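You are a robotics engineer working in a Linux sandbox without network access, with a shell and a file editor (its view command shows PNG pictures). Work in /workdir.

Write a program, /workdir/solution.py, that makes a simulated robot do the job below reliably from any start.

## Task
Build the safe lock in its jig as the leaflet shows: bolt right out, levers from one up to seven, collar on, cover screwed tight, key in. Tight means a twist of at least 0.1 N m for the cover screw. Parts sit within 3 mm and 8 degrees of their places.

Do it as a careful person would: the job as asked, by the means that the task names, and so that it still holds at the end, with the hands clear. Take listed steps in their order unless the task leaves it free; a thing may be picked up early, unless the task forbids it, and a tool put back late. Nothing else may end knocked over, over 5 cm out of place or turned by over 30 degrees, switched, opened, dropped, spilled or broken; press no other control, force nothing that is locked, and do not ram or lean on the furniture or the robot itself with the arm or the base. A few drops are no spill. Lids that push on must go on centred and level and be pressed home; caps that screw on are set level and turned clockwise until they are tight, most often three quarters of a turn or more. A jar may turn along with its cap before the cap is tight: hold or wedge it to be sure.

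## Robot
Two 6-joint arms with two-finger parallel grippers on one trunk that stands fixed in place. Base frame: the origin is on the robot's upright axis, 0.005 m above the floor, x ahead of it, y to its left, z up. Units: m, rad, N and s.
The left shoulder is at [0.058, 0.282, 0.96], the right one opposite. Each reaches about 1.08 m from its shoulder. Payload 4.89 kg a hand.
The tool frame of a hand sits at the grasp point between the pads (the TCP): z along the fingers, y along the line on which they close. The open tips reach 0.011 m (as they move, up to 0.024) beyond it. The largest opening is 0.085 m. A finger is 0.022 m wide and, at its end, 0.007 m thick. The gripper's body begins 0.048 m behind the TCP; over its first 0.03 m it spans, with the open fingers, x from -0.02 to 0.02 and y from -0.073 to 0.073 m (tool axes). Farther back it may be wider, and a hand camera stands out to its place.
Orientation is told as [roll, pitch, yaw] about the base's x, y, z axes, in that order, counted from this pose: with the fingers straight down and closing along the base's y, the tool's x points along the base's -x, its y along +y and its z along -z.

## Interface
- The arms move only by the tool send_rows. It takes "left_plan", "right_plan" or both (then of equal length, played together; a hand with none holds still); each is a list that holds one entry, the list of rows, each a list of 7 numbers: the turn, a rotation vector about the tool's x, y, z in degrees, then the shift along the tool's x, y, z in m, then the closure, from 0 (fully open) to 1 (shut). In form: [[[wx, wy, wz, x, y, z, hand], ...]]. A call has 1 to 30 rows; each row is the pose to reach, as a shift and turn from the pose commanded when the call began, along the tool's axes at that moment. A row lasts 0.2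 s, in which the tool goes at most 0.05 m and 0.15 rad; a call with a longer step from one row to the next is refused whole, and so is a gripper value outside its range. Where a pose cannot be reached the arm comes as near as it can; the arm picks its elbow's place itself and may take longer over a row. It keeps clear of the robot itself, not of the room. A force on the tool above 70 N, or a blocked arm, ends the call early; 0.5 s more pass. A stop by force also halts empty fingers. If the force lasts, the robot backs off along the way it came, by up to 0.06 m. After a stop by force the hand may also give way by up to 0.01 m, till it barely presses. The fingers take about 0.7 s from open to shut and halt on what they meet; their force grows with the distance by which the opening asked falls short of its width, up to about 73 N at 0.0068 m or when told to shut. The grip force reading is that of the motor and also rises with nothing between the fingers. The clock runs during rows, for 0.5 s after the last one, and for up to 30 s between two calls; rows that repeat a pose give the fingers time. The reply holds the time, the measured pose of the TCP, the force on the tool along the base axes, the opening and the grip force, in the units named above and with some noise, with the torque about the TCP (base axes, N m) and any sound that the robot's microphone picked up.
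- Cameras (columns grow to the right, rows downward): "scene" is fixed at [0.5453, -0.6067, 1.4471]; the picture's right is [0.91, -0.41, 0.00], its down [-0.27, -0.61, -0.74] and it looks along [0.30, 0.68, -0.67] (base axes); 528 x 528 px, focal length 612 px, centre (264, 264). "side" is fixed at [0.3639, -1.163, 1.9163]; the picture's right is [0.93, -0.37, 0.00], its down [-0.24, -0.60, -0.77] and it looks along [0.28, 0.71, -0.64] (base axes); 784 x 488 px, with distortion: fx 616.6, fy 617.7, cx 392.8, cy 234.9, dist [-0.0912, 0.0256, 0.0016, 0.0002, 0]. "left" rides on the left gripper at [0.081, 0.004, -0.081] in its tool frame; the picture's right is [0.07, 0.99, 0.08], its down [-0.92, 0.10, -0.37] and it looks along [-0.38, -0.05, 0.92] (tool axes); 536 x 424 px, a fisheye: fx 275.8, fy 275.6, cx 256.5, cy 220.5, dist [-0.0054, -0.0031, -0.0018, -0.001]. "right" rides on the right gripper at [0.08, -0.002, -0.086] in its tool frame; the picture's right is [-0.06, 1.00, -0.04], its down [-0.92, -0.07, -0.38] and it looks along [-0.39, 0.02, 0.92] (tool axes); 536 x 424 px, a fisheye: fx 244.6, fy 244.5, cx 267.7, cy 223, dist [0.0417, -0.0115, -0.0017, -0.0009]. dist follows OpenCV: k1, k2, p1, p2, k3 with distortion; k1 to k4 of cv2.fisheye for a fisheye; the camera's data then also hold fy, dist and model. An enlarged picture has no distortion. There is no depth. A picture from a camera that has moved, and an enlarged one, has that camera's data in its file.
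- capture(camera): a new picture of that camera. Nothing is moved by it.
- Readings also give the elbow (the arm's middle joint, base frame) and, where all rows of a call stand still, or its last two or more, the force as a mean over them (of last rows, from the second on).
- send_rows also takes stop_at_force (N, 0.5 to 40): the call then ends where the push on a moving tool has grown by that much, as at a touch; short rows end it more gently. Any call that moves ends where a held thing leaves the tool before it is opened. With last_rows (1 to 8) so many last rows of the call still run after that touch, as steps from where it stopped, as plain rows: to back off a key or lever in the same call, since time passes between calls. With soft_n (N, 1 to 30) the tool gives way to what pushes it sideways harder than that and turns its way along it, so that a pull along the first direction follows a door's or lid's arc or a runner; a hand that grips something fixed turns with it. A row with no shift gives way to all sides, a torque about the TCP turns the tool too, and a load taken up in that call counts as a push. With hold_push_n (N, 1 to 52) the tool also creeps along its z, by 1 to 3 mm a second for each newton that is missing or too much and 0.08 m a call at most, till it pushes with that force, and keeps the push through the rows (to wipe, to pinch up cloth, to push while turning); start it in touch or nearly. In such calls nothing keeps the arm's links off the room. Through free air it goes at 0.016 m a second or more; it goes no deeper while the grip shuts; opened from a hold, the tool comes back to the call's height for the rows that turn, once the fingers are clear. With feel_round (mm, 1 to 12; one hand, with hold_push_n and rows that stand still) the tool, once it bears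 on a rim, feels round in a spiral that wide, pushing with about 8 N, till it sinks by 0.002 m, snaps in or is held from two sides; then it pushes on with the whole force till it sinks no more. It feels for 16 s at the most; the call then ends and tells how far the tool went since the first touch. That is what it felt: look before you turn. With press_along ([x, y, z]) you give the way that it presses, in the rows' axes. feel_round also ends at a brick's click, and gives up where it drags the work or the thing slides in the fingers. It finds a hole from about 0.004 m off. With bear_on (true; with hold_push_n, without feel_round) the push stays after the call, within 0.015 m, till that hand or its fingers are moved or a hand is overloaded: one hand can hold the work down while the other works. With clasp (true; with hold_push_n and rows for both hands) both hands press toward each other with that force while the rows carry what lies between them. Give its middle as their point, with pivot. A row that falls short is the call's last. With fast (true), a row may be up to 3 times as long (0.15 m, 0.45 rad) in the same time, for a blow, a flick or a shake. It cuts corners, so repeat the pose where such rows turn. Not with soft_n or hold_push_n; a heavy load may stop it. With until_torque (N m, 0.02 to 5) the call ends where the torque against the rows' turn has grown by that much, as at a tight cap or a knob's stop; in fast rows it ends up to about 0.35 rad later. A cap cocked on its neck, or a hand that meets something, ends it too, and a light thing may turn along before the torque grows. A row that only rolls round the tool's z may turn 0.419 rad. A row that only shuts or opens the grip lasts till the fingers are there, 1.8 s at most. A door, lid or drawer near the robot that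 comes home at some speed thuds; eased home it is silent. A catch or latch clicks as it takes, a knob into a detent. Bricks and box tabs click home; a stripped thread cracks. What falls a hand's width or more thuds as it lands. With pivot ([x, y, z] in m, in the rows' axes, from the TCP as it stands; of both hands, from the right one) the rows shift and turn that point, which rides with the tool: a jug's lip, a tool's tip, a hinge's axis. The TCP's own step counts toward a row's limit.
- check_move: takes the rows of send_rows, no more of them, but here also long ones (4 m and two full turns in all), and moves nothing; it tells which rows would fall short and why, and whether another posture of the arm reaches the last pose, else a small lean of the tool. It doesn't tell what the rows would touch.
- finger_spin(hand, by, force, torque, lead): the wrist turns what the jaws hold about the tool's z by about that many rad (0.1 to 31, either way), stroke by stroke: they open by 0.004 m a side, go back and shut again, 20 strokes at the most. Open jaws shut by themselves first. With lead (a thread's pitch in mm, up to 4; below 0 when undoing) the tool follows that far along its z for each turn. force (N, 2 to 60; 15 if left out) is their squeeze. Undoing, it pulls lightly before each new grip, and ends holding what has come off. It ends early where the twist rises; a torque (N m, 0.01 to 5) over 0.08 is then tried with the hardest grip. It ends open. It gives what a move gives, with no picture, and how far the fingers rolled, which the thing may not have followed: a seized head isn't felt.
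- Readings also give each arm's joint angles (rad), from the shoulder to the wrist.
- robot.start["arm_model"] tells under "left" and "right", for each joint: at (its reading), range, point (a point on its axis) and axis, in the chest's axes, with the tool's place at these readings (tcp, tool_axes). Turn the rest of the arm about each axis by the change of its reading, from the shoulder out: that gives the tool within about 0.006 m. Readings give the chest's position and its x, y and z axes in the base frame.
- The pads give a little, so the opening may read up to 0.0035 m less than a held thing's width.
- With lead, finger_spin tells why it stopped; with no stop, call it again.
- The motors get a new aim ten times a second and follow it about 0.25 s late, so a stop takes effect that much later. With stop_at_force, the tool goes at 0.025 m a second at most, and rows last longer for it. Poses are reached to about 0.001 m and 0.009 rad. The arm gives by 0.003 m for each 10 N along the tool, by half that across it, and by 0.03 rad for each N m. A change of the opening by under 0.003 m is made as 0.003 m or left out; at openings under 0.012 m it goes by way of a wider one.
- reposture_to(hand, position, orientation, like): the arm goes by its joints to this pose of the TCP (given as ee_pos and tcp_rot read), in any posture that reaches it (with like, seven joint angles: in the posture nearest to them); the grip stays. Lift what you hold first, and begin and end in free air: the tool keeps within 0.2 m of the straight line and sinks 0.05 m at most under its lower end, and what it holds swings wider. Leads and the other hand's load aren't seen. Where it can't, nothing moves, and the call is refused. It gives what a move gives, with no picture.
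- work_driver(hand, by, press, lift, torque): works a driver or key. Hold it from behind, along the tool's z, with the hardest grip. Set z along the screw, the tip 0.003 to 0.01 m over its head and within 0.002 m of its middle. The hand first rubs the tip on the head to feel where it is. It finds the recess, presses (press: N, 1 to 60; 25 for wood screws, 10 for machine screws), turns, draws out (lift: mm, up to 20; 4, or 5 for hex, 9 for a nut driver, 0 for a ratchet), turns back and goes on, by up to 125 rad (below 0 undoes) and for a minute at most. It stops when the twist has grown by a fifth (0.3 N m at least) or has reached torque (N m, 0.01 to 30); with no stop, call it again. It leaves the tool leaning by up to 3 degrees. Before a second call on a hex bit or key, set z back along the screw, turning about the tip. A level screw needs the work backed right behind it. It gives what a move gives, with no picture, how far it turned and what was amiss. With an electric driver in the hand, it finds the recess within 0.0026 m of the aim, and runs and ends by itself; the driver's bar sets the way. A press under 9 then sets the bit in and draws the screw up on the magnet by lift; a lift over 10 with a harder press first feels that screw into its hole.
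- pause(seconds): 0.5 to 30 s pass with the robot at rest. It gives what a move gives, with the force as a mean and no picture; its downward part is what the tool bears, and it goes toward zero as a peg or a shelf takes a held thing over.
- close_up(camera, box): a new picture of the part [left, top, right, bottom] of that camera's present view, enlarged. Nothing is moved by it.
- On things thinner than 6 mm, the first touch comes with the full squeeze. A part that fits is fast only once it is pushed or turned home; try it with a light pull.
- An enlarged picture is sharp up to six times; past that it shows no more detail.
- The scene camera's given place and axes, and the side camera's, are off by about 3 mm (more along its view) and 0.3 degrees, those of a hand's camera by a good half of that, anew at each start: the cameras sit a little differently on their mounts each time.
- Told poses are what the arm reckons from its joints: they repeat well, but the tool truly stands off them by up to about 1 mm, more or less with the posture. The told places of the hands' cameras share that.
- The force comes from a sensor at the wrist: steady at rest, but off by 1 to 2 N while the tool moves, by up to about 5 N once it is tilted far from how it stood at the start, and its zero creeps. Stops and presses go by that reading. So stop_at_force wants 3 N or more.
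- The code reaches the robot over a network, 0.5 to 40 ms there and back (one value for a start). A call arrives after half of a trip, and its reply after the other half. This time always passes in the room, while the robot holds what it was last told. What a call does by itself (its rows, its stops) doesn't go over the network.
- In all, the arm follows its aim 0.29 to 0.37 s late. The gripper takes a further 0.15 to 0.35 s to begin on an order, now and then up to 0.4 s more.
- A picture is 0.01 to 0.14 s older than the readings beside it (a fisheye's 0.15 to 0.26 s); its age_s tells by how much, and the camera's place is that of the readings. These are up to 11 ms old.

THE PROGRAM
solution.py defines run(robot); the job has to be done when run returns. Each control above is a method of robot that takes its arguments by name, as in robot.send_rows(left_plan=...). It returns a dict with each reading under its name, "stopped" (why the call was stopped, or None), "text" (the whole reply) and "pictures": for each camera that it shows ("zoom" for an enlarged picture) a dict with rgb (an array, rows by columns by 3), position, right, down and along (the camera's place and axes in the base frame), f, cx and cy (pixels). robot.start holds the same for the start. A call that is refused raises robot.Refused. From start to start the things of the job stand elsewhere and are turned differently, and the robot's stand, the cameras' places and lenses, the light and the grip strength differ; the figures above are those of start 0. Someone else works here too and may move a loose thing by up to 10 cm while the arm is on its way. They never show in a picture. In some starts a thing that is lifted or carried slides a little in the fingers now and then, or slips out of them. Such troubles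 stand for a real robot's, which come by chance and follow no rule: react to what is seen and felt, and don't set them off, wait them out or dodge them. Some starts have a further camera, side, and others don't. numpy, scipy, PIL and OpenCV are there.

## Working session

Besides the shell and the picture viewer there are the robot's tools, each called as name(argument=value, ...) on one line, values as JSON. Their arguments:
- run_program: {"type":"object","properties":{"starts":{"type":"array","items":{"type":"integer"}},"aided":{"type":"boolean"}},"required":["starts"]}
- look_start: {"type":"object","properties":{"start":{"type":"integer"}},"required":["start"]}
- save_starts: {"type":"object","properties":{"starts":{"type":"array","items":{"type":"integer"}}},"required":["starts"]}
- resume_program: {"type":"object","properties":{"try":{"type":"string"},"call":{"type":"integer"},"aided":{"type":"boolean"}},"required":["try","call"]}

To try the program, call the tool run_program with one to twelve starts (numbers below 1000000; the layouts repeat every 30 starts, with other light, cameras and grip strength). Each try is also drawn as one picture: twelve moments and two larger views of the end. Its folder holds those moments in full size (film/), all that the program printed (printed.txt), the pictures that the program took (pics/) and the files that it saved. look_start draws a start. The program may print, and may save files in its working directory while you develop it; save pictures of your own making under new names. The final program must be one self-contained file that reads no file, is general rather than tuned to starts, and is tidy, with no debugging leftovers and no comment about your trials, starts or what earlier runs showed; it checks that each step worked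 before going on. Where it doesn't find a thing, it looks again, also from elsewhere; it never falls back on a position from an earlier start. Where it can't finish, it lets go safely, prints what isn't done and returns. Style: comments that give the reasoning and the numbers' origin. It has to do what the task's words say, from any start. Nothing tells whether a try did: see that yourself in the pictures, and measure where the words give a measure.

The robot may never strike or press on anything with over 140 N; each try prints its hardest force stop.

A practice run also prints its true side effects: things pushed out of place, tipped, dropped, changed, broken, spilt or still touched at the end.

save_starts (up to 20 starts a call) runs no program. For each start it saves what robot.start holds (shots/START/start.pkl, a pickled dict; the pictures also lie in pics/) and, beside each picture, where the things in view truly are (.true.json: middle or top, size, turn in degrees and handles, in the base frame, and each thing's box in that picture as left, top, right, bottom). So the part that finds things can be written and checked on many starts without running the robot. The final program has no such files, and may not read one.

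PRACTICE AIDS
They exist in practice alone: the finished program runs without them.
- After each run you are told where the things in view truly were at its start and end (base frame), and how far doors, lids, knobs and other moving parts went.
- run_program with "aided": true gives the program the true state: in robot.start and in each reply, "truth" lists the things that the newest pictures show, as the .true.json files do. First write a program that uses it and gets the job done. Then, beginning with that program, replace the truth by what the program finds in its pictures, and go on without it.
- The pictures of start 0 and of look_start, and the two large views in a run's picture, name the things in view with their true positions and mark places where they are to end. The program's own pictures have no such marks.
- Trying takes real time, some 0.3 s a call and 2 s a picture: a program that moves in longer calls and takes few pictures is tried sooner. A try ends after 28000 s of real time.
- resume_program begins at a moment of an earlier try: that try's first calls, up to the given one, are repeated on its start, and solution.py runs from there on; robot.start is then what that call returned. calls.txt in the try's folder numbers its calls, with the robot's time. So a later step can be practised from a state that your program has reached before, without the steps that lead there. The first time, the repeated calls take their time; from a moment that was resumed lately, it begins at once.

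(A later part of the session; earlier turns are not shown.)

```bash
cd /workdir && cat src/d_view.py src/e_arm.py src/f_find.py
```

```text
# ---------------------------------------------------------------- pictures

GAMMA = 2.2


class View:
    """A picture with its camera. `hiders` are the (shape, pose) pairs that block its sight."""

    def __init__(self, picture, mount_error=np.eye(4), hiders=()):
        self.lens = picture
        self.told = shift(*picture["position"])
        axes = np.column_stack([picture["right"], picture["down"], picture["along"]])
        self.told[:3, :3] = Rotation.from_matrix(axes).as_matrix()
        self.pose = self.told @ mount_error
        self.hiders = list(hiders)
        self.memo = {}  # results of search(), which like things share
        self.image = cv2.GaussianBlur(np.asarray(picture["rgb"], np.float32), (0, 0), 0.7)
        self.size = np.array(self.image.shape[1::-1])
        self.explained = np.zeros(self.image.shape[:2], np.uint8)  # where known things have their edges
        # Most of a picture is plain, so the median step between pixels measures its grain.
        self.grain = max(0.7, float(np.median(norm(self.image[::3, 2:] - self.image[::3, :-2], axis=2))) / 2)

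    def through_lens(self, points):
        """Pixels of points given in the camera's frame (the lens models of OpenCV)."""
        lens = self.lens
        x, y, z = points[..., 0], points[..., 1], points[..., 2]
        if lens.get("model") == "fisheye":
            r = np.hypot(x, y) + 1e-12
            angle = np.minimum(np.arctan2(r, z), 1.5)
            gain = angle * np.polyval([*lens["dist"][::-1], 1], angle ** 2) / r
            u, v = x * gain, y * gain
        else:
            u, v = x / np.maximum(z, 1e-4), y / np.maximum(z, 1e-4)
            if lens.get("model") == "radial":
                k1, k2, p1, p2, k3 = lens["dist"]
                r2 = np.minimum(u * u + v * v, 1.5)
                gain = np.polyval([k3, k2, k1, 1], r2)
                u, v = (u * gain + 2 * p1 * u * v + p2 * (r2 + 2 * u * u),
                        v * gain + 2 * p2 * u * v + p1 * (r2 + 2 * v * v))
        return np.stack([lens["f"] * u + lens["cx"], lens.get("fy", lens["f"]) * v + lens["cy"]], axis=-1)

    def pixels(self, points):
        return self.through_lens(apply(inv(self.pose), points))

    def frames(self, pixels, border=3):
        inside = np.all((pixels >= border) & (pixels <= self.size - 1 - border), axis=-1)
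        if self.lens.get("model") == "fisheye":  # its picture is a disc as wide as the frame
            inside &= norm(pixels - (self.lens["cx"], self.lens["cy"]), axis=-1) < 0.98 * self.lens["f"]
        return inside

    def shows(self, points, hiders=()):
        """Which points are in the picture and not behind something known."""
        seen = self.frames(self.pixels(points))
        for shape, pose in [*self.hiders, *hiders]:
            back = inv(pose)
            seen[seen] = ~shape.hides(apply(back, points[seen]), apply(back, place_of(self.pose)), 0.0)
        return seen

    def colours(self, pixels):
        pixels = np.asarray(pixels, np.float32)
        table = pixels.reshape(len(pixels), -1, 2)
        return cv2.remap(self.image, table, None, cv2.INTER_CUBIC,
                         borderMode=cv2.BORDER_REPLICATE).reshape(*pixels.shape[:-1], 3)

    def edges_of(self, shape, pose, hiders=()):
        """A shape's edges in this picture: its points, their pixels and the edges' normals there."""
        points, tangents = shape.edges_from(apply(inv(pose), place_of(self.pose)))
        seen = self.shows(apply(pose, points), hiders)
        points, tangents = points[seen], tangents[seen]
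        pixels = self.pixels(apply(pose, points))
        along = self.pixels(apply(pose, points + 1e-4 * tangents)) - pixels
        along /= norm(along, axis=1)[:, None] + 1e-12
        return points, pixels, along[:, ::-1] * (1, -1)

    def count_edges(self, shape, pose):
        """How many edge points a shape would show if nothing else hid it."""
        return len(shape.edges_from(place_of(inv(pose) @ self.pose))[0])

    def explain(self, scene):
        """Mark the edges of known (shape, pose) pairs, so that they are not taken for those of another thing."""
        self.memo.clear()
        for shape, pose in scene:
            _, pixels, normals = self.edges_of(shape, pose, [(s, raised(p, -MM)) for s, p in scene if p is not pose])
            reach = 1.3 * MM * self.lens["f"] / apart(pose, self.pose)[0]
            for pixel, along in zip(pixels, reach * normals[:, ::-1] * (1, -1)):
                cv2.line(self.explained, *np.rint([pixel - along, pixel + along]).astype(int), 1, int(1.5 * reach) + 1)

    def is_unexplained(self, pixels):
        cells = np.clip(np.rint(pixels).astype(int), 0, self.size - 1)
        return self.explained[cells[..., 1], cells[..., 0]] == 0

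    def evidence_for(self, shape, pose, hiders, flush=False):
        """The share of a shape's edges that are there in the picture.

        Edges that are hidden count half as much against it as missing ones. So do those that
        something known explains, unless the shape lies flush on that.
        """
        _, pixels, normals = self.edges_of(shape, pose, hiders)
        telling = self.is_unexplained(pixels) | flush
        if telling.sum() < 8:
            return 0.0
        offsets, weights = self.steps_across(pixels[telling], normals[telling], 2)
        met = np.minimum(1, 1.5 * (weights * (abs(offsets) < 1.1)).max(axis=1))
        return 2 * met.sum() / (len(met) + self.count_edges(shape, pose))

    def steps_across(self, pixels, normals, reach):
        """The four strongest colour steps along each normal: their offsets (px) and weights (0 to 1)."""
        offsets = np.arange(-reach - 1.5, reach + 2, 0.5)
        sideways = normals[:, ::-1] * (1, -1)
        lines = pixels[:, None] + offsets[:, None] * normals[:, None]
        profile = np.mean([self.colours(lines + k * sideways[:, None]) for k in (-2, -1, 0, 1, 2)], axis=0)
        here = norm(profile[:, 4:-1] - profile[:, 1:-4], axis=2) / 1.5 / self.grain
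        # A lens blurs light, not pixel values: only with the gamma undone does an edge lie where it is steepest.
        light = (np.maximum(profile, 0) / 255) ** GAMMA
        slope = norm(light[:, 3:] - light[:, :-3], axis=2)
        before, middle, after = slope[:, :-2], slope[:, 1:-1], slope[:, 2:]
        peak = (middle > before) & (middle >= after) & (here > 1.8)
        summit = 0.25 * (after - before) / np.maximum(2 * middle - before - after, 1e-9)
        where = offsets[1:-4] + 0.75 + np.where(peak, summit, 0)
        weight = np.where(peak, here ** 2 / (here ** 2 + 3.0 ** 2), 0)
        # Sharpening leaves a faint echo on both sides of a strong edge.
        weight *= here > 0.3 * cv2.dilate(here, np.ones((1, 13), np.uint8))
        best = np.argsort(-weight, axis=1)[:, :4]
        return np.take_along_axis(where, best, 1), np.take_along_axis(weight, best, 1)


def adjust(shape, views, pose_of, spread, reach, hiders=()):
    """Least-squares fit of a shape's edges to those in the pictures.

    pose_of(x) gives the shape's pose for the unknowns x, which are expected within `spread` of 0.
    Edges are looked for within `reach` (m), then ever nearer.
    Returns x and the share of the edge points that have an edge in the picture.
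    """
    spread = np.asarray(spread, float)
    x = np.zeros(len(spread))
    support = 0.0
    for stage in (1.0, 0.5, 0.25, 0.0):
        slopes, offsets, weights, widths = [], [], [], []
        pose = pose_of(x)
        for view in views:
            points, pixels, normals = view.edges_of(shape, pose, hiders)
            if len(points) < 8:
                continue
            per_metre = view.lens["f"] / norm(apply(pose, points.mean(axis=0)) - place_of(view.pose))
            width = max(0.6, shape.exactness * per_metre, 0.4 * stage * reach * per_metre)
            offset, weight = view.steps_across(pixels, normals, np.ceil(2.5 * width))
            columns = []
            for step in np.diag(spread * 1e-3):
                change = view.pixels(apply(pose_of(x + step), points)) - pixels
                columns.append(np.sum(change * normals, axis=1) * 1e3)
            slopes.append(np.transpose(columns))
            offsets.append(offset)
            weights.append(weight)
            widths.append(np.full(len(points), width))
        if not slopes:
            return x, 0.0
        slopes, offsets, weights, widths = map(np.concatenate, (slopes, offsets, weights, widths))
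        rows = np.arange(len(slopes))
        step = np.zeros(len(x))
        for narrowing in (1.4, 1.4, 1.2, 1.0, 1.0, 0.8, 0.8) if stage else (1.0,) * 4:
            misses = offsets - (slopes @ step)[:, None]
            belief = weights * np.exp(-0.5 * (misses / (narrowing * widths[:, None])) ** 2)
            choice = belief.argmax(axis=1)
            # Neighbouring points err alike, so that four of them count as one.
            trust = belief[rows, choice] / widths ** 2 / 4
            step = np.linalg.solve(slopes.T @ (slopes * trust[:, None]) + np.eye(len(x)),
                                   slopes.T @ (trust * offsets[rows, choice]) - x / spread)
        x = x + step * spread
        near = np.abs(offsets - (slopes @ step)[:, None]) < 1.7 * widths[:, None]
        support = float(np.mean(np.minimum(1, 1.5 * (weights * near).max(axis=1))))
    return x, support


# ---------------------------------------------------------------- the arms

DOWN = np.diag([-1.0, 1.0, -1.0, 1.0])  # the tool's axes at roll = pitch = yaw = 0
WIDEST = 0.085


def tip_depth(opening):
    """How far the fingertips lie beyond the TCP: they swing on 57 mm links, from 11 to 24 mm."""
    return np.sqrt(0.057 ** 2 - (opening / 2 - 0.0065) ** 2) - 0.0331


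def tool_pose(place, yaw=0.0, lean=(0.0, 0.0)):
    """Fingers down, turned by yaw, then leant about the base's x and y."""
    return shift(*place) @ turn(*lean) @ turn(z=yaw) @ DOWN


def lean_of(pose):
    axis = np.array([pose[1, 2], -pose[0, 2]])
    return axis * np.arccos(np.clip(-pose[2, 2], -1, 1)) / max(norm(axis), 1e-9)


class Arm:
    """One arm with its gripper and camera. Poses are those of the TCP in the base frame."""

    def __init__(self, robot, side):
        self.robot = robot
        self.side = side
        self.mount_error = np.eye(4)
        self.read(robot.start)
        self.aim = self.pose
        self.opening = self.width
        self.load = None  # the thing in the fingers
        self.case = None  # the case's pose as this arm reckons it
        self.lens = robot.start["pictures"][side]
        self.mount = inv(self.pose) @ View(self.lens).told

        model = robot.start["arm_model"][side]
        joints, pitch_axis = np.array(model["point"]), np.array(model["axis"][1])
        self.shoulder = joints[0] + robot.start["chest position"]
        self.span = sum(norm(np.cross(joints[b] - joints[a], pitch_axis)) for a, b in ((1, 3), (3, 4)))
        self.sideways = (joints[6] - joints[0]) @ pitch_axis
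        self.wrist_link = norm(np.cross(joints[6] - joints[5], model["axis"][6]))
        self.hand_length = abs((model["tcp"] - joints[5]) @ model["axis"][6])
        self.roll_limit = model["range"][6][1]

    def read(self, reply):
        self.reply = reply
        self.pose = shift(*reply[self.side + "_ee_pos"])
        self.pose[:3, :3] = Rotation.from_euler("xyz", reply[self.side + "_tcp_rot"]).as_matrix()
        self.pose = self.pose @ DOWN
        self.width = reply[self.side + "_gripper_width"]
        self.force = np.array(reply.get(self.side + "_mean force", reply[self.side + "_contact_force"]))
        self.torque = np.array(reply[self.side + "_torque"])

    def posture(self, pose):
        """For a pose: the reach left over (m), the last joint's roll, and the arm's heading."""
        wrist = place_of(pose) - self.hand_length * pose[:3, 2] - self.shoulder
        heading = np.arctan2(wrist[1], wrist[0]) - np.arcsin(np.clip(self.sideways / norm(wrist[:2]), -1, 1))
        pitch_axis = np.array([-np.sin(heading), np.cos(heading), 0])
        link = np.cross(pose[:3, 2], pitch_axis)
        link /= norm(link)
        spare = self.span - norm(np.cross(wrist - self.wrist_link * link, pitch_axis))
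        return spare, np.arctan2(-pose[:3, 1] @ link, -pose[:3, 0] @ link), heading

    def reaches(self, pose, spare=0.008):
        """True if the elbow stays a little bent and the last joint off its stop."""
        left, roll, _ = self.posture(pose)
        return left > spare and abs(roll) < self.roll_limit - 5 * spare

    def unwound_yaw(self, pose):
        """The pose's yaw, counted as the last joint has to go, which cannot pass its stop."""
        _, roll, heading = self.posture(pose)
        yaw = yaw_of(turn(*-lean_of(pose)) @ pose @ DOWN)
        return roll + heading + wrap(yaw - roll - heading)

    def line(self, start, end, step=0.04, angle=0.135):
        """Poses on the straight way, no farther apart than a row may go."""
        a, b = (np.r_[place_of(p), self.unwound_yaw(p), lean_of(p)] for p in (start, end))
        swing = abs(b[3] - a[3]) + norm(b[4:] - a[4:])
        count = max(1, int(np.ceil(max(norm(b[:3] - a[:3]) / step, swing / angle))))
        return [tool_pose(v[:3], v[3], v[4:]) for v in np.linspace(a, b, count + 1)[1:]]

    def follow(self, poses, rest=0, **options):
        """Send poses as rows, the last one `rest` more times. Returns why it stopped early, or None."""
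        poses = list(poses) + [poses[-1]] * rest
        closure = float(np.clip(1 - self.opening / WIDEST, 0, 1))
        start = self.aim
        for first in range(0, len(poses), 30):
            batch = poses[first:first + 30]
            steps = [inv(self.aim) @ pose for pose in batch]
            rows = [[*(rotvec_of(s) / DEG).tolist(), *place_of(s).tolist(), closure] for s in steps]
            self.read(self.robot.send_rows(**{self.side + "_plan": [rows]}, **options))
            stopped = self.reply["stopped"]
            if stopped:
                self.resume_from(self.aim, batch)
            else:
                self.aim = batch[-1]
            if self.load and ("left the tool" in (stopped or "") or self.is_empty()):
                raise Slipped
            if stopped:
                return stopped
        self.trim_aim(*apart(start, self.aim))
        return None

    def is_empty(self):
        """Empty fingers come within a millimetre of the opening asked."""
        return self.width < self.opening + 1.5 * MM

    def resume_from(self, start, poses):
        """After a stop the robot's aim lies on the rows' way, as far along as the tool got, or at the tool."""
        if "measured one" in self.reply["stopped"]:
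            self.aim = self.pose
            return
        way = [start] + [p for a, b in zip((start, *poses), poses) for p in self.line(a, b, 0.1 * MM, 0.005)]
        self.aim = min(way, key=lambda p: norm(((p - self.pose) * (0.1, 0.1, 0.1, 1))))
        self.trim_aim(0, 0)

    def trim_aim(self, travelled, turned):
        """Rows count from the robot's aim, which it does not tell, so it is tracked here.

        The tool lands up to half a millimetre off its aim, at random, and ignores very small
        steps. So the tracked aim only leans toward the measured pose, and only after real moves.
        """
        distance, angle = apart(self.aim, self.pose)
        if norm(self.force) > 6 or norm(self.torque) > 0.4:
            return  # the arm is giving way to a load
        if distance > 3 * MM or angle > 0.025:
            self.aim = self.pose
            return
        error = inv(self.aim) @ self.pose
        self.aim = self.aim @ nudge(np.r_[0.3 * (travelled > 0.035) * place_of(error),
                                          0.25 * (turned > 0.03) * rotvec_of(error)])

    def move(self, *poses, step=0.04, rest=0, **options):
        path = [p for start, end in zip((self.aim, *poses), poses) for p in self.line(start, end, step)]
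        return self.follow(path, rest, **options)

    def arc(self, start, spot, angle, sink=0.0):
        """Rows from a pose, clockwise about the vertical through a spot, sinking on the way."""
        return [shift(*spot) @ shift(z=-sink * t) @ turn(z=-angle * t) @ shift(*-spot) @ start
                for t in np.linspace(0, 1, int(abs(angle) / 0.135) + 2)]

    def align(self, pose, points, tolerance=0.45 * MM):
        """Go to a nearby pose so exactly that the given points of the tool frame are within tolerance."""
        wanted = apply(pose, points)
        for sign in (1, -1, 1.5, -1.5):
            miss = apply(self.pose, points) - wanted
            if norm(miss[:, :2], axis=1).max() < tolerance and abs(miss[:, 2]).max() < 2 * MM:
                return
            # A small detour makes the arm take up a correction that it would otherwise ignore.
            self.move(raised(pose, 2 * MM) @ nudge(sign * np.array([MM, MM, 0, 0, 0, 0.025])), pose, step=0.01, rest=1)

    def feel(self, pose, force=4.0, step=1.2 * MM):
        """Go slowly, and stop at a touch: short rows keep the push small until the stop takes effect."""
        return self.move(pose, step=step, stop_at_force=force)

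    def touch_down(self, pose):
        """Feel down toward a pose, and end bearing lightly on what is met. True if something was."""
        free = self.force[2]
        if not self.feel(pose):
            return False
        for _ in range(4):  # the stop has backed the hand off by a millimetre or two
            self.move(raised(self.aim, -0.9 * MM), rest=2)
            dbg('    touch z %.2f F %.1f' % (self.pose[2, 3] / MM, self.force[2] - free))
            if self.force[2] - free > 2.0:
                break
        return True

    def grip(self, opening):
        self.opening = opening
        return self.follow([self.aim], rest=2)

    def camera_at(self, pose):
        view = View(self.lens)
        view.pose = pose @ self.mount @ self.mount_error
        return view

    def look(self, points=None):
        """A picture from the hand; enlarged on the given points, if any."""
        if points is None:
            picture = self.robot.capture(camera=self.side)["pictures"][self.side]
        else:
            camera = self.camera_at(self.pose)
            pixels = np.clip(camera.pixels(points), 30, camera.size - 30)
            middle = (pixels.min(axis=0) + pixels.max(axis=0)) / 2
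            half = np.maximum(pixels.max(axis=0) - middle, 28)  # a smaller box shows no more detail
            box = [int(v) for v in (*(middle - half), *(middle + half))]
            picture = self.robot.close_up(camera=self.side, box=box)["pictures"]["zoom"]
        return View(picture, self.mount_error, [(hand_shape(self.width, 1.0), self.pose)])


# ---------------------------------------------------------------- finding things in pictures

def refine(shape, pose, view, spread, reach=2.5 * MM, hiders=(), axes=np.eye(4), more_views=()):
    """The best pose near the given one, and its support. spread: three shifts and three turns, in axes."""
    centre = axes.copy()
    centre[:3, 3] = apply(pose, shape.points.mean(axis=0))
    from_centre = inv(centre) @ pose
    x, support = adjust(shape, [view, *more_views], lambda x: centre @ nudge(x) @ from_centre, spread, reach, hiders)
    return centre @ nudge(x) @ from_centre, support


def best_fit(shape, guesses, view, spread, enough=2.0, **options):
    """Refine the guesses in turn, until one has enough support."""
    best = None, -1.0
    for guess in guesses:
        fit = refine(shape, guess, view, spread, **options)
        if fit[1] > best[1] + 0.02:  # between equal fits the earlier guess is the likelier
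            best = fit
        if best[1] > enough:
            break
    return best


def spread_of(sideways, height, tilt, yaw):
    """How far a pose may be off, from mm and degrees."""
    return np.array([sideways * MM, sideways * MM, height * MM, tilt * DEG, tilt * DEG, yaw * DEG])


def edge_directions(view, grid, height):
    """The picture seen from above on a level plane, as edge strength times exp(2i * edge direction)."""
    pixels = view.pixels(np.dstack([grid, np.full(grid.shape[:2], height)]))
    top_view = cv2.GaussianBlur(view.colours(pixels), (0, 0), 0.7)
    along_x, along_y = np.gradient(top_view, axis=(0, 1))
    slope = along_y - 1j * along_x
    faint = (1.2 * view.grain + 0.025 * top_view.mean(axis=2)) ** 2  # grain of the sensor and of the wood
    field = (slope ** 2).sum(axis=2) / ((abs(slope) ** 2).sum(axis=2) + 3 * faint)
    return field * view.frames(pixels) * view.is_unexplained(pixels)


def search(shape, lying, view, middle, half, yaws, count, cell):
    """Likely poses of a shape that lies as in `lying`, but shifted and turned anywhere in a square."""
    centre = apply(lying, shape.points.mean(axis=0))
    lying = shift(*-centre[:2]) @ lying
    points, tangents = shape.edges_from(apply(inv(lying), (0.001, 0.002, centre[2] + 2)))
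    points, tangents = apply(lying, points), tangents @ lying[:3, :3].T
    level = np.flatnonzero(abs(tangents[:, 2]) < 0.9)
    level = level[::len(level) // 160 + 1]
    points, directions = points[level], np.arctan2(tangents[level, 1], tangents[level, 0])

    # Edges at different heights are looked up in top views of their own, which undoes the parallax.
    size, rim = int(2 * half / cell), int(shape.radius / cell) + 2
    ticks = (np.arange(size + 2 * rim) - rim) * cell - half
    grid = np.dstack(np.meshgrid(middle[0] + ticks, middle[1] + ticks, indexing="ij"))
    layers = np.round(points[:, 2] / (3 * cell)).astype(int)
    agreement = view.memo.setdefault((*middle[:2], size, rim, cell), {})  # in percent, for 12 directions
    for layer in set(layers) - set(agreement):
        field = edge_directions(view, grid, 3 * cell * layer)
        agreement[layer] = [(100 * field * np.exp(-2j * np.pi * k / 12)).real.astype(np.int16) for k in range(12)]

    best, best_yaw = np.zeros((size, size), np.int16), np.zeros((size, size))
    for yaw in yaws:
        cells = np.round(apply(turn(z=yaw), points)[:, :2] / cell).astype(int) + rim
        bins = np.round((directions + yaw) * 12 / np.pi).astype(int) % 12
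        score = np.zeros_like(best)
        for (i, j), layer, k in zip(cells.tolist(), layers.tolist(), bins.tolist()):
            score += agreement[layer][k][i:i + size, j:j + size]
        best_yaw[score > best] = yaw
        best = np.maximum(best, score)

    found, gap = [], max(3, rim // 3)
    for _ in range(count):
        i, j = np.unravel_index(best.argmax(), best.shape)
        pose = shift(*grid[i + rim, j + rim]) @ turn(z=best_yaw[i, j]) @ lying
        found.append((best[i, j] / 100 / len(points), pose))
        best[max(0, i - gap):i + gap, max(0, j - gap):j + gap] = 0
    return found


class Overview:
    """A stretch of the bench as it looked at first. The same picture, taken again, shows where a lost part is."""

    HALF = 0.2

    def __init__(self, arm, spot, view):
        self.arm, self.spot, self.first = arm, spot, view
        ticks = np.arange(-1.1 * self.HALF, 1.1 * self.HALF, MM)
        self.grid = spot + np.stack(np.meshgrid(ticks, ticks, 0, indexing="ij"), axis=-1)[:, :, 0]
        self.changed = np.zeros(self.grid.shape[:2], bool)

    def compare(self, view):
        """Mark the millimetre cells with an edge that was not there before. Soft shadows make none."""
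        edges = []
        for picture in (self.first, view):
            top_view = cv2.GaussianBlur(picture.colours(picture.pixels(self.grid)), (0, 0), 1.0)
            edges.append(np.sqrt(np.square(np.gradient(top_view, axis=(0, 1))).sum(axis=(0, 3))))
        before, now = edges
        self.changed = now > 1.3 * cv2.dilate(before, np.ones((3, 3))) + 2.5 * np.median(before)
        self.changed[self.changed] = view.shows(self.grid[self.changed])

    def blots(self, accounted):
        """The sizes (mm2) and places of the changes that none of the (shape, pose) pairs accounts for."""
        odd = self.changed.copy()
        for shape, pose in accounted:
            odd[odd] = ~shape.hides(apply(inv(pose), self.grid[odd]), place_of(inv(pose) @ self.first.pose), 4 * MM)
        labels = cv2.connectedComponents(cv2.dilate(odd.astype(np.uint8), np.ones((9, 9))))[1][odd]
        return [(size, self.grid[odd][labels == k].mean(axis=0)) for k, size in enumerate(np.bincount(labels)) if size > 30]

    def share_changed(self, points):
        """The share of the points that are seen against changed cells, or None if the picture misses them."""
        eye = place_of(self.first.pose)
        shadows = eye + (points - eye) * ((self.spot - eye)[2] / (points - eye)[:, 2:])
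        cells = np.rint((shadows - self.grid[0, 0])[:, :2] / MM).astype(int)
        if cells.min() < 0 or cells.max() >= len(self.grid) or not self.first.shows(points).all():
            return None
        return self.changed[cells[:, 0], cells[:, 1]].mean()


class Mark:
    """A numbered mark whose middle lies at a pose: its digit's pattern and contrast, and its ground colour."""

    def __init__(self, view, pose, digit_height):
        across, up = np.meshgrid(np.linspace(-0.52, 0.52, 16), np.linspace(-0.62, 0.62, 20))
        patch = view.colours(view.pixels(apply(pose, np.dstack([across, up, 0 * up]) * digit_height)))
        ground = np.median(np.r_[patch[:, 0], patch[:, -1]], axis=0)
        pattern = cv2.GaussianBlur(norm(patch - ground, axis=2), (0, 0), 0.8).ravel()
        self.pattern, self.contrast = direction(pattern - pattern.mean()), pattern.std()
        self.ground = np.log(np.maximum(ground, 0) + 20)

    def tint_mismatch(self, other):
        tint = self.ground - other.ground
        return norm(tint - 0.8 * tint.mean())

    def mismatch(self, other):
        """About 0 for the same digit on the same colour. Colour counts little, as paints and exposures differ."""
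        return 1 - self.pattern @ other.pattern + 0.15 * self.tint_mismatch(other)


def measure_belly(view, pose, scale):
    """How far a lever's belly stands out (mm): where the brass ends, going outwards."""
    bellies = np.arange(-1, 7.5, 0.1)
    x, y = np.meshgrid(np.linspace(27, 42, 20), -LEVER_SIDE - bellies)
    profile = view.colours(view.pixels(apply(pose, np.dstack([x, y, 0 * x + LEVER]) * scale * MM))).mean(axis=1)
    slope = norm(np.gradient(profile, axis=0), axis=1)
    peaks = np.flatnonzero((slope >= np.roll(slope, 1)) & (slope >= np.roll(slope, -1)) & (slope >= 0.5 * slope.max()))
    return float(np.clip(bellies[peaks[0]], 0.2, 7))
```

```bash
cd /workdir && cat src/g_job.py
```

```text
# ---------------------------------------------------------------- things and grips

class Thing:
    """Something on the bench. For a part of the lock, in mm at scale 1:

    seat: its place in the case's frame; mouth: the height there at which it begins to go in;
    fits: the points of its own frame that have to meet their counterparts.
    """

    def __init__(self, name, shape, seat=(0, 0, 0), mouth=0.0, fits=((0, 0, 0),)):
        self.name = name
        self.kind = name.split()[0]
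        self.shape = shape
        self.seat = shift(*np.multiply(seat, shape.unit))
        self.entry = (mouth - seat[2]) * shape.unit
        self.fits = np.multiply(fits, shape.unit)
        self.round = self.kind in ("collar", "screw")
        self.flat = self.kind in ("collar", "lever")
        self.proud = 5.5 * MM * (self.kind == "screw")  # a screw stands this high until it is turned
        self.belly = None
        self.pose = None  # where it was last seen
        self.known = False  # whether it is believed to be there still
        self.astray = False  # whether it may lie anyhow and anywhere, as after a fall
        self.home = None  # where it was first taken from
        self.in_hand = None  # its pose in the tool frame while it is held
        self.width = None  # between the pads, while it is held
        self.seated = False
        self.tight = False

    def middle(self, pose=None):
        return apply(self.pose if pose is None else pose, self.shape.points.mean(axis=0))

    def heights(self, pose=None):
        return apply(self.pose if pose is None else pose, self.shape.points)[:, 2]

    def surround(self, margin):
        """Points that enclose it with a margin, to aim a close-up at."""
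        points = apply(self.pose, self.shape.points[::5])
        return np.concatenate([points + margin * axis for axis in np.r_[np.eye(3), -np.eye(3)]])


class Grip:
    """A way to take a part: the tool's pose in the part's frame, and the width between the pads.

    The pads close on `point`, and their lowest corner lies at that point's height; from there the hand
    may probe down for the surface that the part lies on. With twist or offset it comes down a little
    askew or aside, and the closing fingers move the part. The z of `axes` is the part's way up as it lies.
    A pinch serves only to move the part.
    """

    def __init__(self, point, yaw, width, gap, pitch=0.0, roll=0.0, twist=0.0, offset=0.0, cost=0.0,
                 probe=0.0, axes=np.eye(4), pinch=False):
        self.point, self.yaw, self.width, self.pitch, self.roll = point, yaw, width, pitch, roll
        self.twist, self.offset, self.probe, self.axes, self.pinch = twist, offset, probe, axes, pinch
        self.opening = round(np.clip(width + 2 * (gap + abs(offset) + 0.011 * abs(twist)), 0.0125, WIDEST), 3)
        self.cost = cost + 3 * abs(pitch) + 20 * abs(roll) + 12 * abs(twist) + 0.25 * abs(offset) / MM
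        if probe and width > 0.02 and not pitch:  # square pads ride up over a thin edge; a corner bites
            self.cost += 2

    def tool(self):
        corner = 0.007 * abs(np.sin(self.pitch)) + 0.004 * (1 - np.cos(self.pitch)) + 0.02 * abs(np.sin(self.roll))
        return (shift(*self.point) @ self.axes @ tool_pose((0, 0, corner), self.yaw) @ turn(y=self.pitch)
                @ turn(x=self.roll) @ shift(z=-tip_depth(self.width)))

    @property
    def stretch(self):
        """How much farther the fingers reach out as they close."""
        return tip_depth(self.width) - tip_depth(self.opening)

    def approach(self, pose):
        askew = shift(*self.point) @ turn(z=self.twist) @ shift(*-self.point)
        return pose @ askew @ self.tool @ shift(y=self.offset)


def grips_for(part):
    """The ways to take a part that leave room for the fingers when it is put in."""
    unit = part.shape.unit
    pitches = np.array([0, 8, -8, 16, -16, 24, -24, 30, -30]) * DEG  # leaning extends the arm's reach
    twists = np.array([0, 5, -5, 10, -10]) * DEG  # for yaws at which the last joint meets its stop
    if part.kind == "bolt":  # by the end of its head, which stays outside the case; the camera sees the slot
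        return [Grip(np.array([96 * unit + 0.012, 0, 3 * MM]), 0.0, 26.9 * unit, gap * MM, pitch, 0, twist, cost=-gap / 4)
                for pitch in pitches for twist in twists for gap in (5, 2.5)]
    if part.kind == "cover":  # by the escutcheon, over the centre of mass
        return [Grip(np.array([0, 0, COVER * unit + 1.5 * MM]), yaw, 21 * unit, 5 * MM, pitch, 0, twist, cost=cost)
                for pitch in pitches for twist in twists for yaw, cost in ((90 * DEG, 0), (-90 * DEG, 4))]
    if part.kind == "key":  # by the faces of its bow; the camera sees the bit
        return [Grip(np.array([0, 0, 63.5 * unit]), yaw, 3.8 * unit, 6 * MM, pitch, 0, twist, cost=cost)
                for pitch in pitches for twist in twists for yaw, cost in ((90 * DEG, 0), (-90 * DEG, 4))]
    if part.kind == "driver":  # from as far behind as the bench allows, with the camera on top to see the tip
        return [Grip(apply(turn(z=roll), (-depth * MM, 0, 69 * unit)), np.pi, 33.5 * unit, gap * MM, pitch,
                     cost=8 * (1 - pitch) + 6 * abs(roll) - (depth + gap) / 4, axes=turn(z=roll) @ turn(y=90 * DEG))
                for pitch, roll in itertools.product(np.array([60, 52, 44]) * DEG, np.arange(-18, 19, 3) * DEG)
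                for depth in (11, 8) for gap in (5, 3)]
    if part.round:  # by the rim of the collar, or of a screw's head
        width, lows = (10.2, [(SCREW - HEAD - 2, 0)]) if part.kind == "screw" else (15.4, [(-2.5, 0), (1.2, 3)])
        return [Grip(np.array([0, 0, low * unit]), yaw, width * unit, 3.5 * MM, pitch, cost=shallow, probe=shallow * MM)
                for pitch in pitches for yaw in np.arange(0, 360, 15) * DEG for low, shallow in lows]
    grips = []  # a lever: by its edges, across the belly or beside the pivot hole
    for x, cost in ((30, 0), (37, 0.3), (44, 0.8), (6, 0.8), (0, 1.3)):
        belly = part.belly if x > 20 else 0
        for (low, shallow), gap, offset, pitch, roll in itertools.product(
                ((-3, 0), (1.2, 4)), (3, 1.6), (0, 2, -2, 4, -4), pitches, np.array([0, 5, -5, 10, -10]) * DEG):
            point = np.array([x * unit, -belly / 2 * unit, low * MM - 0.02 * abs(roll) * (1 + bool(shallow))])
            grips.append(Grip(point, np.pi, (2 * LEVER_SIDE + belly) * unit, gap * MM, pitch, roll, 0, offset * MM,
                              cost + 1.5 * shallow + (3 - gap) / 2, shallow * MM))
    return grips


def pinches_for(part):
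    """Further ways to lift a part as it lies. The other hand then takes it over, or it is laid down elsewhere."""
    unit = part.shape.unit
    up = part.pose[2, :3]
    x, y, z = np.eye(3)
    level = np.cross(up + 0.01 * x, z)  # across a round shank
    if part.kind == "lever":  # each site is a point, the line on which the pads close, and the width
        sites = [((0, 0, 1.2), y, 2 * LEVER_SIDE), ((61, 0, 1.2), y, 2 * LEVER_SIDE),
                 ((37, -part.belly / 2, 1.2), y, 2 * LEVER_SIDE + part.belly), ((24.9, 0, 1.2), x, 69.3)]
        sites += [((along, 0, 1.2) + 7.5 * direction(up * (1, 1, 0)), z, LEVER) for along in (0, 25, 50)]
    else:
        sites = {"bolt": [((78, 0, 9.35), y, 26.9), ((78, 0, 9.35), z, 18.7), ((30, 0, 1.2), y, 27)],
                 "cover": [((0, -0.5, 1.2), y, 80.6)],
                 "collar": [((0, 0, 2.1), z, COLLAR)],
                 "screw": [((0, 0, 5 - 7 * norm(level)), level, 5.2)],
                 "driver": [((0, 0, 72) - 6 * up, level, 33.5)],
                 "key": [((0, 0, 40), level, 6.75)]}[part.kind]
    return [Grip(np.multiply(point, unit), yaw, width * unit, gap * MM, pitch * DEG, offset=offset * MM,
                 cost=9 - gap / 2, probe=4 * MM, axes=axes_of(line, up), pinch=True)
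            for point, line, width in sites if abs(direction(line) @ up) < 0.8
            for yaw, pitch, gap, offset in itertools.product((0, np.pi), (0, 8, -8, 16, -16, 24, -24), (3, 1.6), (0, 3, -3))]


# ---------------------------------------------------------------- the job

WORK_SPOT = np.array([0.83, -0.03, 0.74])  # only where to look first: ahead, at the height of a workbench
SEEN = 0.5  # the least support of a fit that counts as having seen the thing


class Bench:
    """What is known of the bench, and moving and looking around over it."""

    def __init__(self, robot):
        self.robot = robot
        self.left, self.right = Arm(robot, "left"), Arm(robot, "right")
        self.arm = None  # the arm at work; the other one waits aside
        self.scale = 1.0
        self.jig = Thing("jig", jig_shape(1.0))
        self.things = [self.jig]
        self.parts = []  # those of the lock, in the order in which they go in
        self.legend = {}
        self.overviews = []
        self.laid_out = []  # the (shape, pose) pairs of the loose things as they were first seen
        self.pile = None  # the levers that ride on the bolt while it is out of the case again

    @property
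    def unit(self):
        return self.scale * MM

    @property
    def top(self):
        """The height of the bench."""
        return self.jig.pose[2, 3] + BENCH_Z * self.unit if self.jig.known else WORK_SPOT[2]

    def others(self, part=None):
        return [t for t in self.things if t.known and t is not part and t.in_hand is None]

    def hiders(self, part, pose=None):
        """Whatever may be in front of a part, drawn a little low so that what it lies on hides none of it."""
        return [(t.shape, raised(t.pose, -1.5 * MM)) for t in self.things if t.known and t is not part
                and t.kind != "tray" and norm(t.middle() - part.middle(pose)) < 0.12]

    # -- moving

    def other(self, arm):
        return self.left if arm is self.right else self.right

    def use(self, arm):
        """Let this arm work, with the other one out of its way."""
        if arm is self.arm:
            return
        self.park(self.other(arm))
        self.arm = arm
        if arm.case is not None:
            self.jig.pose = arm.case
        elif self.jig.known:
            self.calibrate(measure_scale=False)

    def park(self, arm):
        self.travel(tool_pose((0.55, np.sign(arm.shoulder[1]) * 0.5, self.top + 0.25)), arm, rest=0)

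    def travel(self, goal, arm=None, rest=2):
        """Up, across and down again, just over whatever stands near the way."""
        arm = arm or self.arm
        outline, radius = hand_shape(0.02).points, 0.09
        if arm.load:
            carried = apply(arm.load.in_hand, arm.load.shape.points)
            outline, radius = np.r_[outline, carried], max(radius, norm(carried[:, :2], axis=1).max() + 0.025)
        level = self.top + (POST_TOP - BENCH_Z) * self.unit
        way = np.linspace(place_of(arm.aim), place_of(goal), 40)
        for thing in self.things:
            if thing.kind == "key" and thing.pose is None:  # by far the tallest thing
                level = self.top + 0.11
        for thing in self.others():
            if norm((way - thing.middle())[:, :2], axis=1).min() < radius + 0.02:
                level = max(level, thing.heights().max() + 0.012 * (thing.kind == "key"))

        def lack(pose):
            return max(0, level + 0.012 - apply(pose, outline)[:, 2].min())

        ends = [raised(pose, lack(pose)) for pose in (arm.aim, goal)]
        dip = max(lack(pose) for pose in arm.line(*ends))
        distance, angle = apart(arm.aim, goal)
        ends = [raised(pose, dip) for pose in ends if distance > 0.012 or angle > 0.15]
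        stopped = arm.move(*ends, goal, step=0.03 if arm.load else 0.045, rest=rest)
        if stopped and "left the tool" in stopped:  # something had clung to the open fingers
            self.travel(goal, arm, rest)
        elif stopped:
            raise Trouble("the arm met something on its way")

    def in_range(self, arm, pose, spare=0.008):
        """True if the arm reaches a pose, and the hand stays in front of the leaflet, 0.16 m behind the case."""
        ends = [place_of(pose), place_of(pose @ arm.mount)]
        return arm.reaches(pose, spare) and not (self.jig.known and apply(inv(self.jig.pose), ends)[:, 1].max() > 0.13)

    def reachable(self, pose):
        """The pose, drawn toward the shoulder as far as the arm needs."""
        toward = direction((self.arm.shoulder - place_of(pose)) * (1, 1, 0))
        poses = (shift(*distance * toward) @ pose for distance in np.arange(0, 0.4, 0.005))
        return next((nearer for nearer in poses if self.in_range(self.arm, nearer, 0.012)), pose)

    def overlook(self, spot, half, yaw=0.0, slant=0.2, enlarge=True):
        """A picture of a square of the bench, looking toward yaw, from where the fingers hide none of it."""
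        arm, height = self.arm, max(1.8 * half, 0.2)
        camera = apply(shift(*spot[:2], self.top) @ turn(z=yaw), (-slant * height, 0, height))
        toward = direction((arm.shoulder - camera) * (1, 1, 0))
        for k in range(12):  # out of reach: stand back and lean
            pose = tool_pose(camera + 0.008 * k * toward, yaw, 2 * DEG * k * np.array([-toward[1], toward[0]]))
            pose = pose @ shift(*-place_of(arm.mount))
            if self.in_range(arm, pose, 0.012):
                break
        self.travel(self.reachable(pose), rest=0)
        arm.grip(WIDEST)
        corners = np.c_[spot[:2] + circle(0, 0, 2.2 * half), np.full(32, self.top)]
        return arm.look(corners if enlarge else None)

    # -- the jig, and with it the cameras' mounts, the kit's scale and the bench's height

    def find_jig(self):
        ahead, around = np.arange(-111, -68, 3) * DEG, np.arange(0, 360, 3) * DEG
        for step, yaws in (((0, 0), ahead), ((-0.05, -0.15), ahead), ((0, 0.15), around), ((-0.15, 0), around)):
            spot = WORK_SPOT[:2] + step
            view = self.overlook(spot - (0.05, 0), 0.18, enlarge=False)
            # In one picture a larger jig looks like a nearer one, so heights stand in for sizes.
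            found = [search(self.jig.shape, shift(z=WORK_SPOT[2] + dz), view, spot, 0.24, yaws, 1, 1.6 * MM)[0]
                     for dz in np.arange(0.012, 0.07, 0.007)]
            guesses = [pose for _, pose in sorted(found, key=lambda f: -f[0])[:3]]
            pose, support = best_fit(self.jig.shape, guesses, view, spread_of(5, 8, 0.2, 3), reach=4 * MM)
            if support > SEEN:
                self.jig.pose, self.jig.known = pose, True
                return view
        raise Trouble("the jig was not found")

    def size_up_jig(self, first_view):
        """A second picture from much nearer tells size from distance."""
        eye = place_of(first_view.pose)
        view = self.overlook(self.jig.middle(), 0.125)
        fits = []
        for scale in np.arange(0.93, 1.08, 0.01):
            guess = shift(*(scale - 1) * (place_of(self.jig.pose) - eye)) @ self.jig.pose
            pose, support = refine(jig_shape(scale), guess, view, spread_of(3, 4, 0.3, 1), 4 * MM)
            fits.append((support - 20 * apart(pose, guess)[0], scale, pose))
        _, self.scale, self.jig.pose = max(fits, key=lambda fit: fit[0])
        self.jig.shape = jig_shape(self.scale)

    def calibrate(self, measure_scale):
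        """Find how the camera truly sits on this hand: the jig must look the same from all sides,
        and lie at the height at which the fingertips feel it."""
        arm, jig = self.arm, self.jig
        views, seen = [], []

        def look_from(pose):
            self.travel(self.reachable(pose))
            view = arm.look(jig.surround(0.004))
            guesses = [shift(*step) @ jig.pose for step in 3 * MM * np.r_[[(0, 0, 0)], np.eye(3), -np.eye(3)]]
            found, support = best_fit(jig.shape, guesses, view, spread_of(3, 3, 0.4, 0.5), 0.8,
                                      reach=4 * MM, hiders=self.hiders(jig))
            if support > SEEN:
                views.append(view)
                seen.append(found)

        arm.opening = WIDEST
        side = np.sign(arm.shoulder[1])
        for place, yaw in (((0.0, 0.03 * side, 0.19), 0), ((-0.02, 0.02 * side, 0.085), 90 * side),
                           ((-0.02, 0, 0.085), -90 * side), ((-0.02, 0.05 * side, 0.06), 0)):
            look_from(tool_pose(place_of(jig.pose) + place, yaw * DEG))
        if len(views) < 3:
            raise Trouble("the jig could not be seen clearly")

        arm.opening = 0.013
        spot = apply(jig.pose, np.array([-60 * side, -68, PLATE_Z]) * self.unit)
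        touch = self.reachable(raised(tool_pose(spot, yaw_of(jig.pose) + 90 * DEG), tip_depth(arm.opening)))
        self.travel(raised(touch, 0.009))
        if not arm.touch_down(raised(touch, -0.01)):
            raise Trouble("the jig was not felt where it was seen")
        rim = arm.pose[2, 3] - tip_depth(arm.width) - PLATE_Z * self.unit
        arm.move(raised(arm.aim, 0.05))

        # Unknowns: the mount's error (6), the case's x, y and yaw, and the scale's error.
        level = shift(*jig.pose[:2, 3], rim) @ turn(z=yaw_of(jig.pose))
        spread = np.array([2 * MM] * 3 + [0.004] * 3 + [0.01, 0.01, 0.05, 0.02 if measure_scale else 1e-5])
        corners = np.c_[oblong(-60, 60, -70, 40), np.zeros(4)] * self.unit

        def case_of(x):
            return level @ shift(x[6], x[7]) @ turn(z=x[8])

        def misfit(unknowns):
            x = unknowns * spread
            misses = [apply(view.told @ nudge(x), (1 + x[9]) * apply(inv(view.pose) @ found, corners))
                      - apply(case_of(x), (1 + x[9]) * corners) for view, found in zip(views, seen)]
            return np.r_[np.ravel(misses) / (0.4 * MM), unknowns]

        x = least_squares(misfit, np.zeros(10), loss="soft_l1").x * spread
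        arm.mount_error, arm.case = nudge(x), case_of(x)
        self.legend[arm] = [Mark(views[-1], seen[-1] @ shift(*np.array([*dot, PLATE_Z]) * self.unit), 8.6 * self.unit)
                            for dot in DOTS]
        if measure_scale:
            self.scale *= 1 + x[9]
            jig.shape = jig_shape(self.scale)
        jig.pose = arm.case
```

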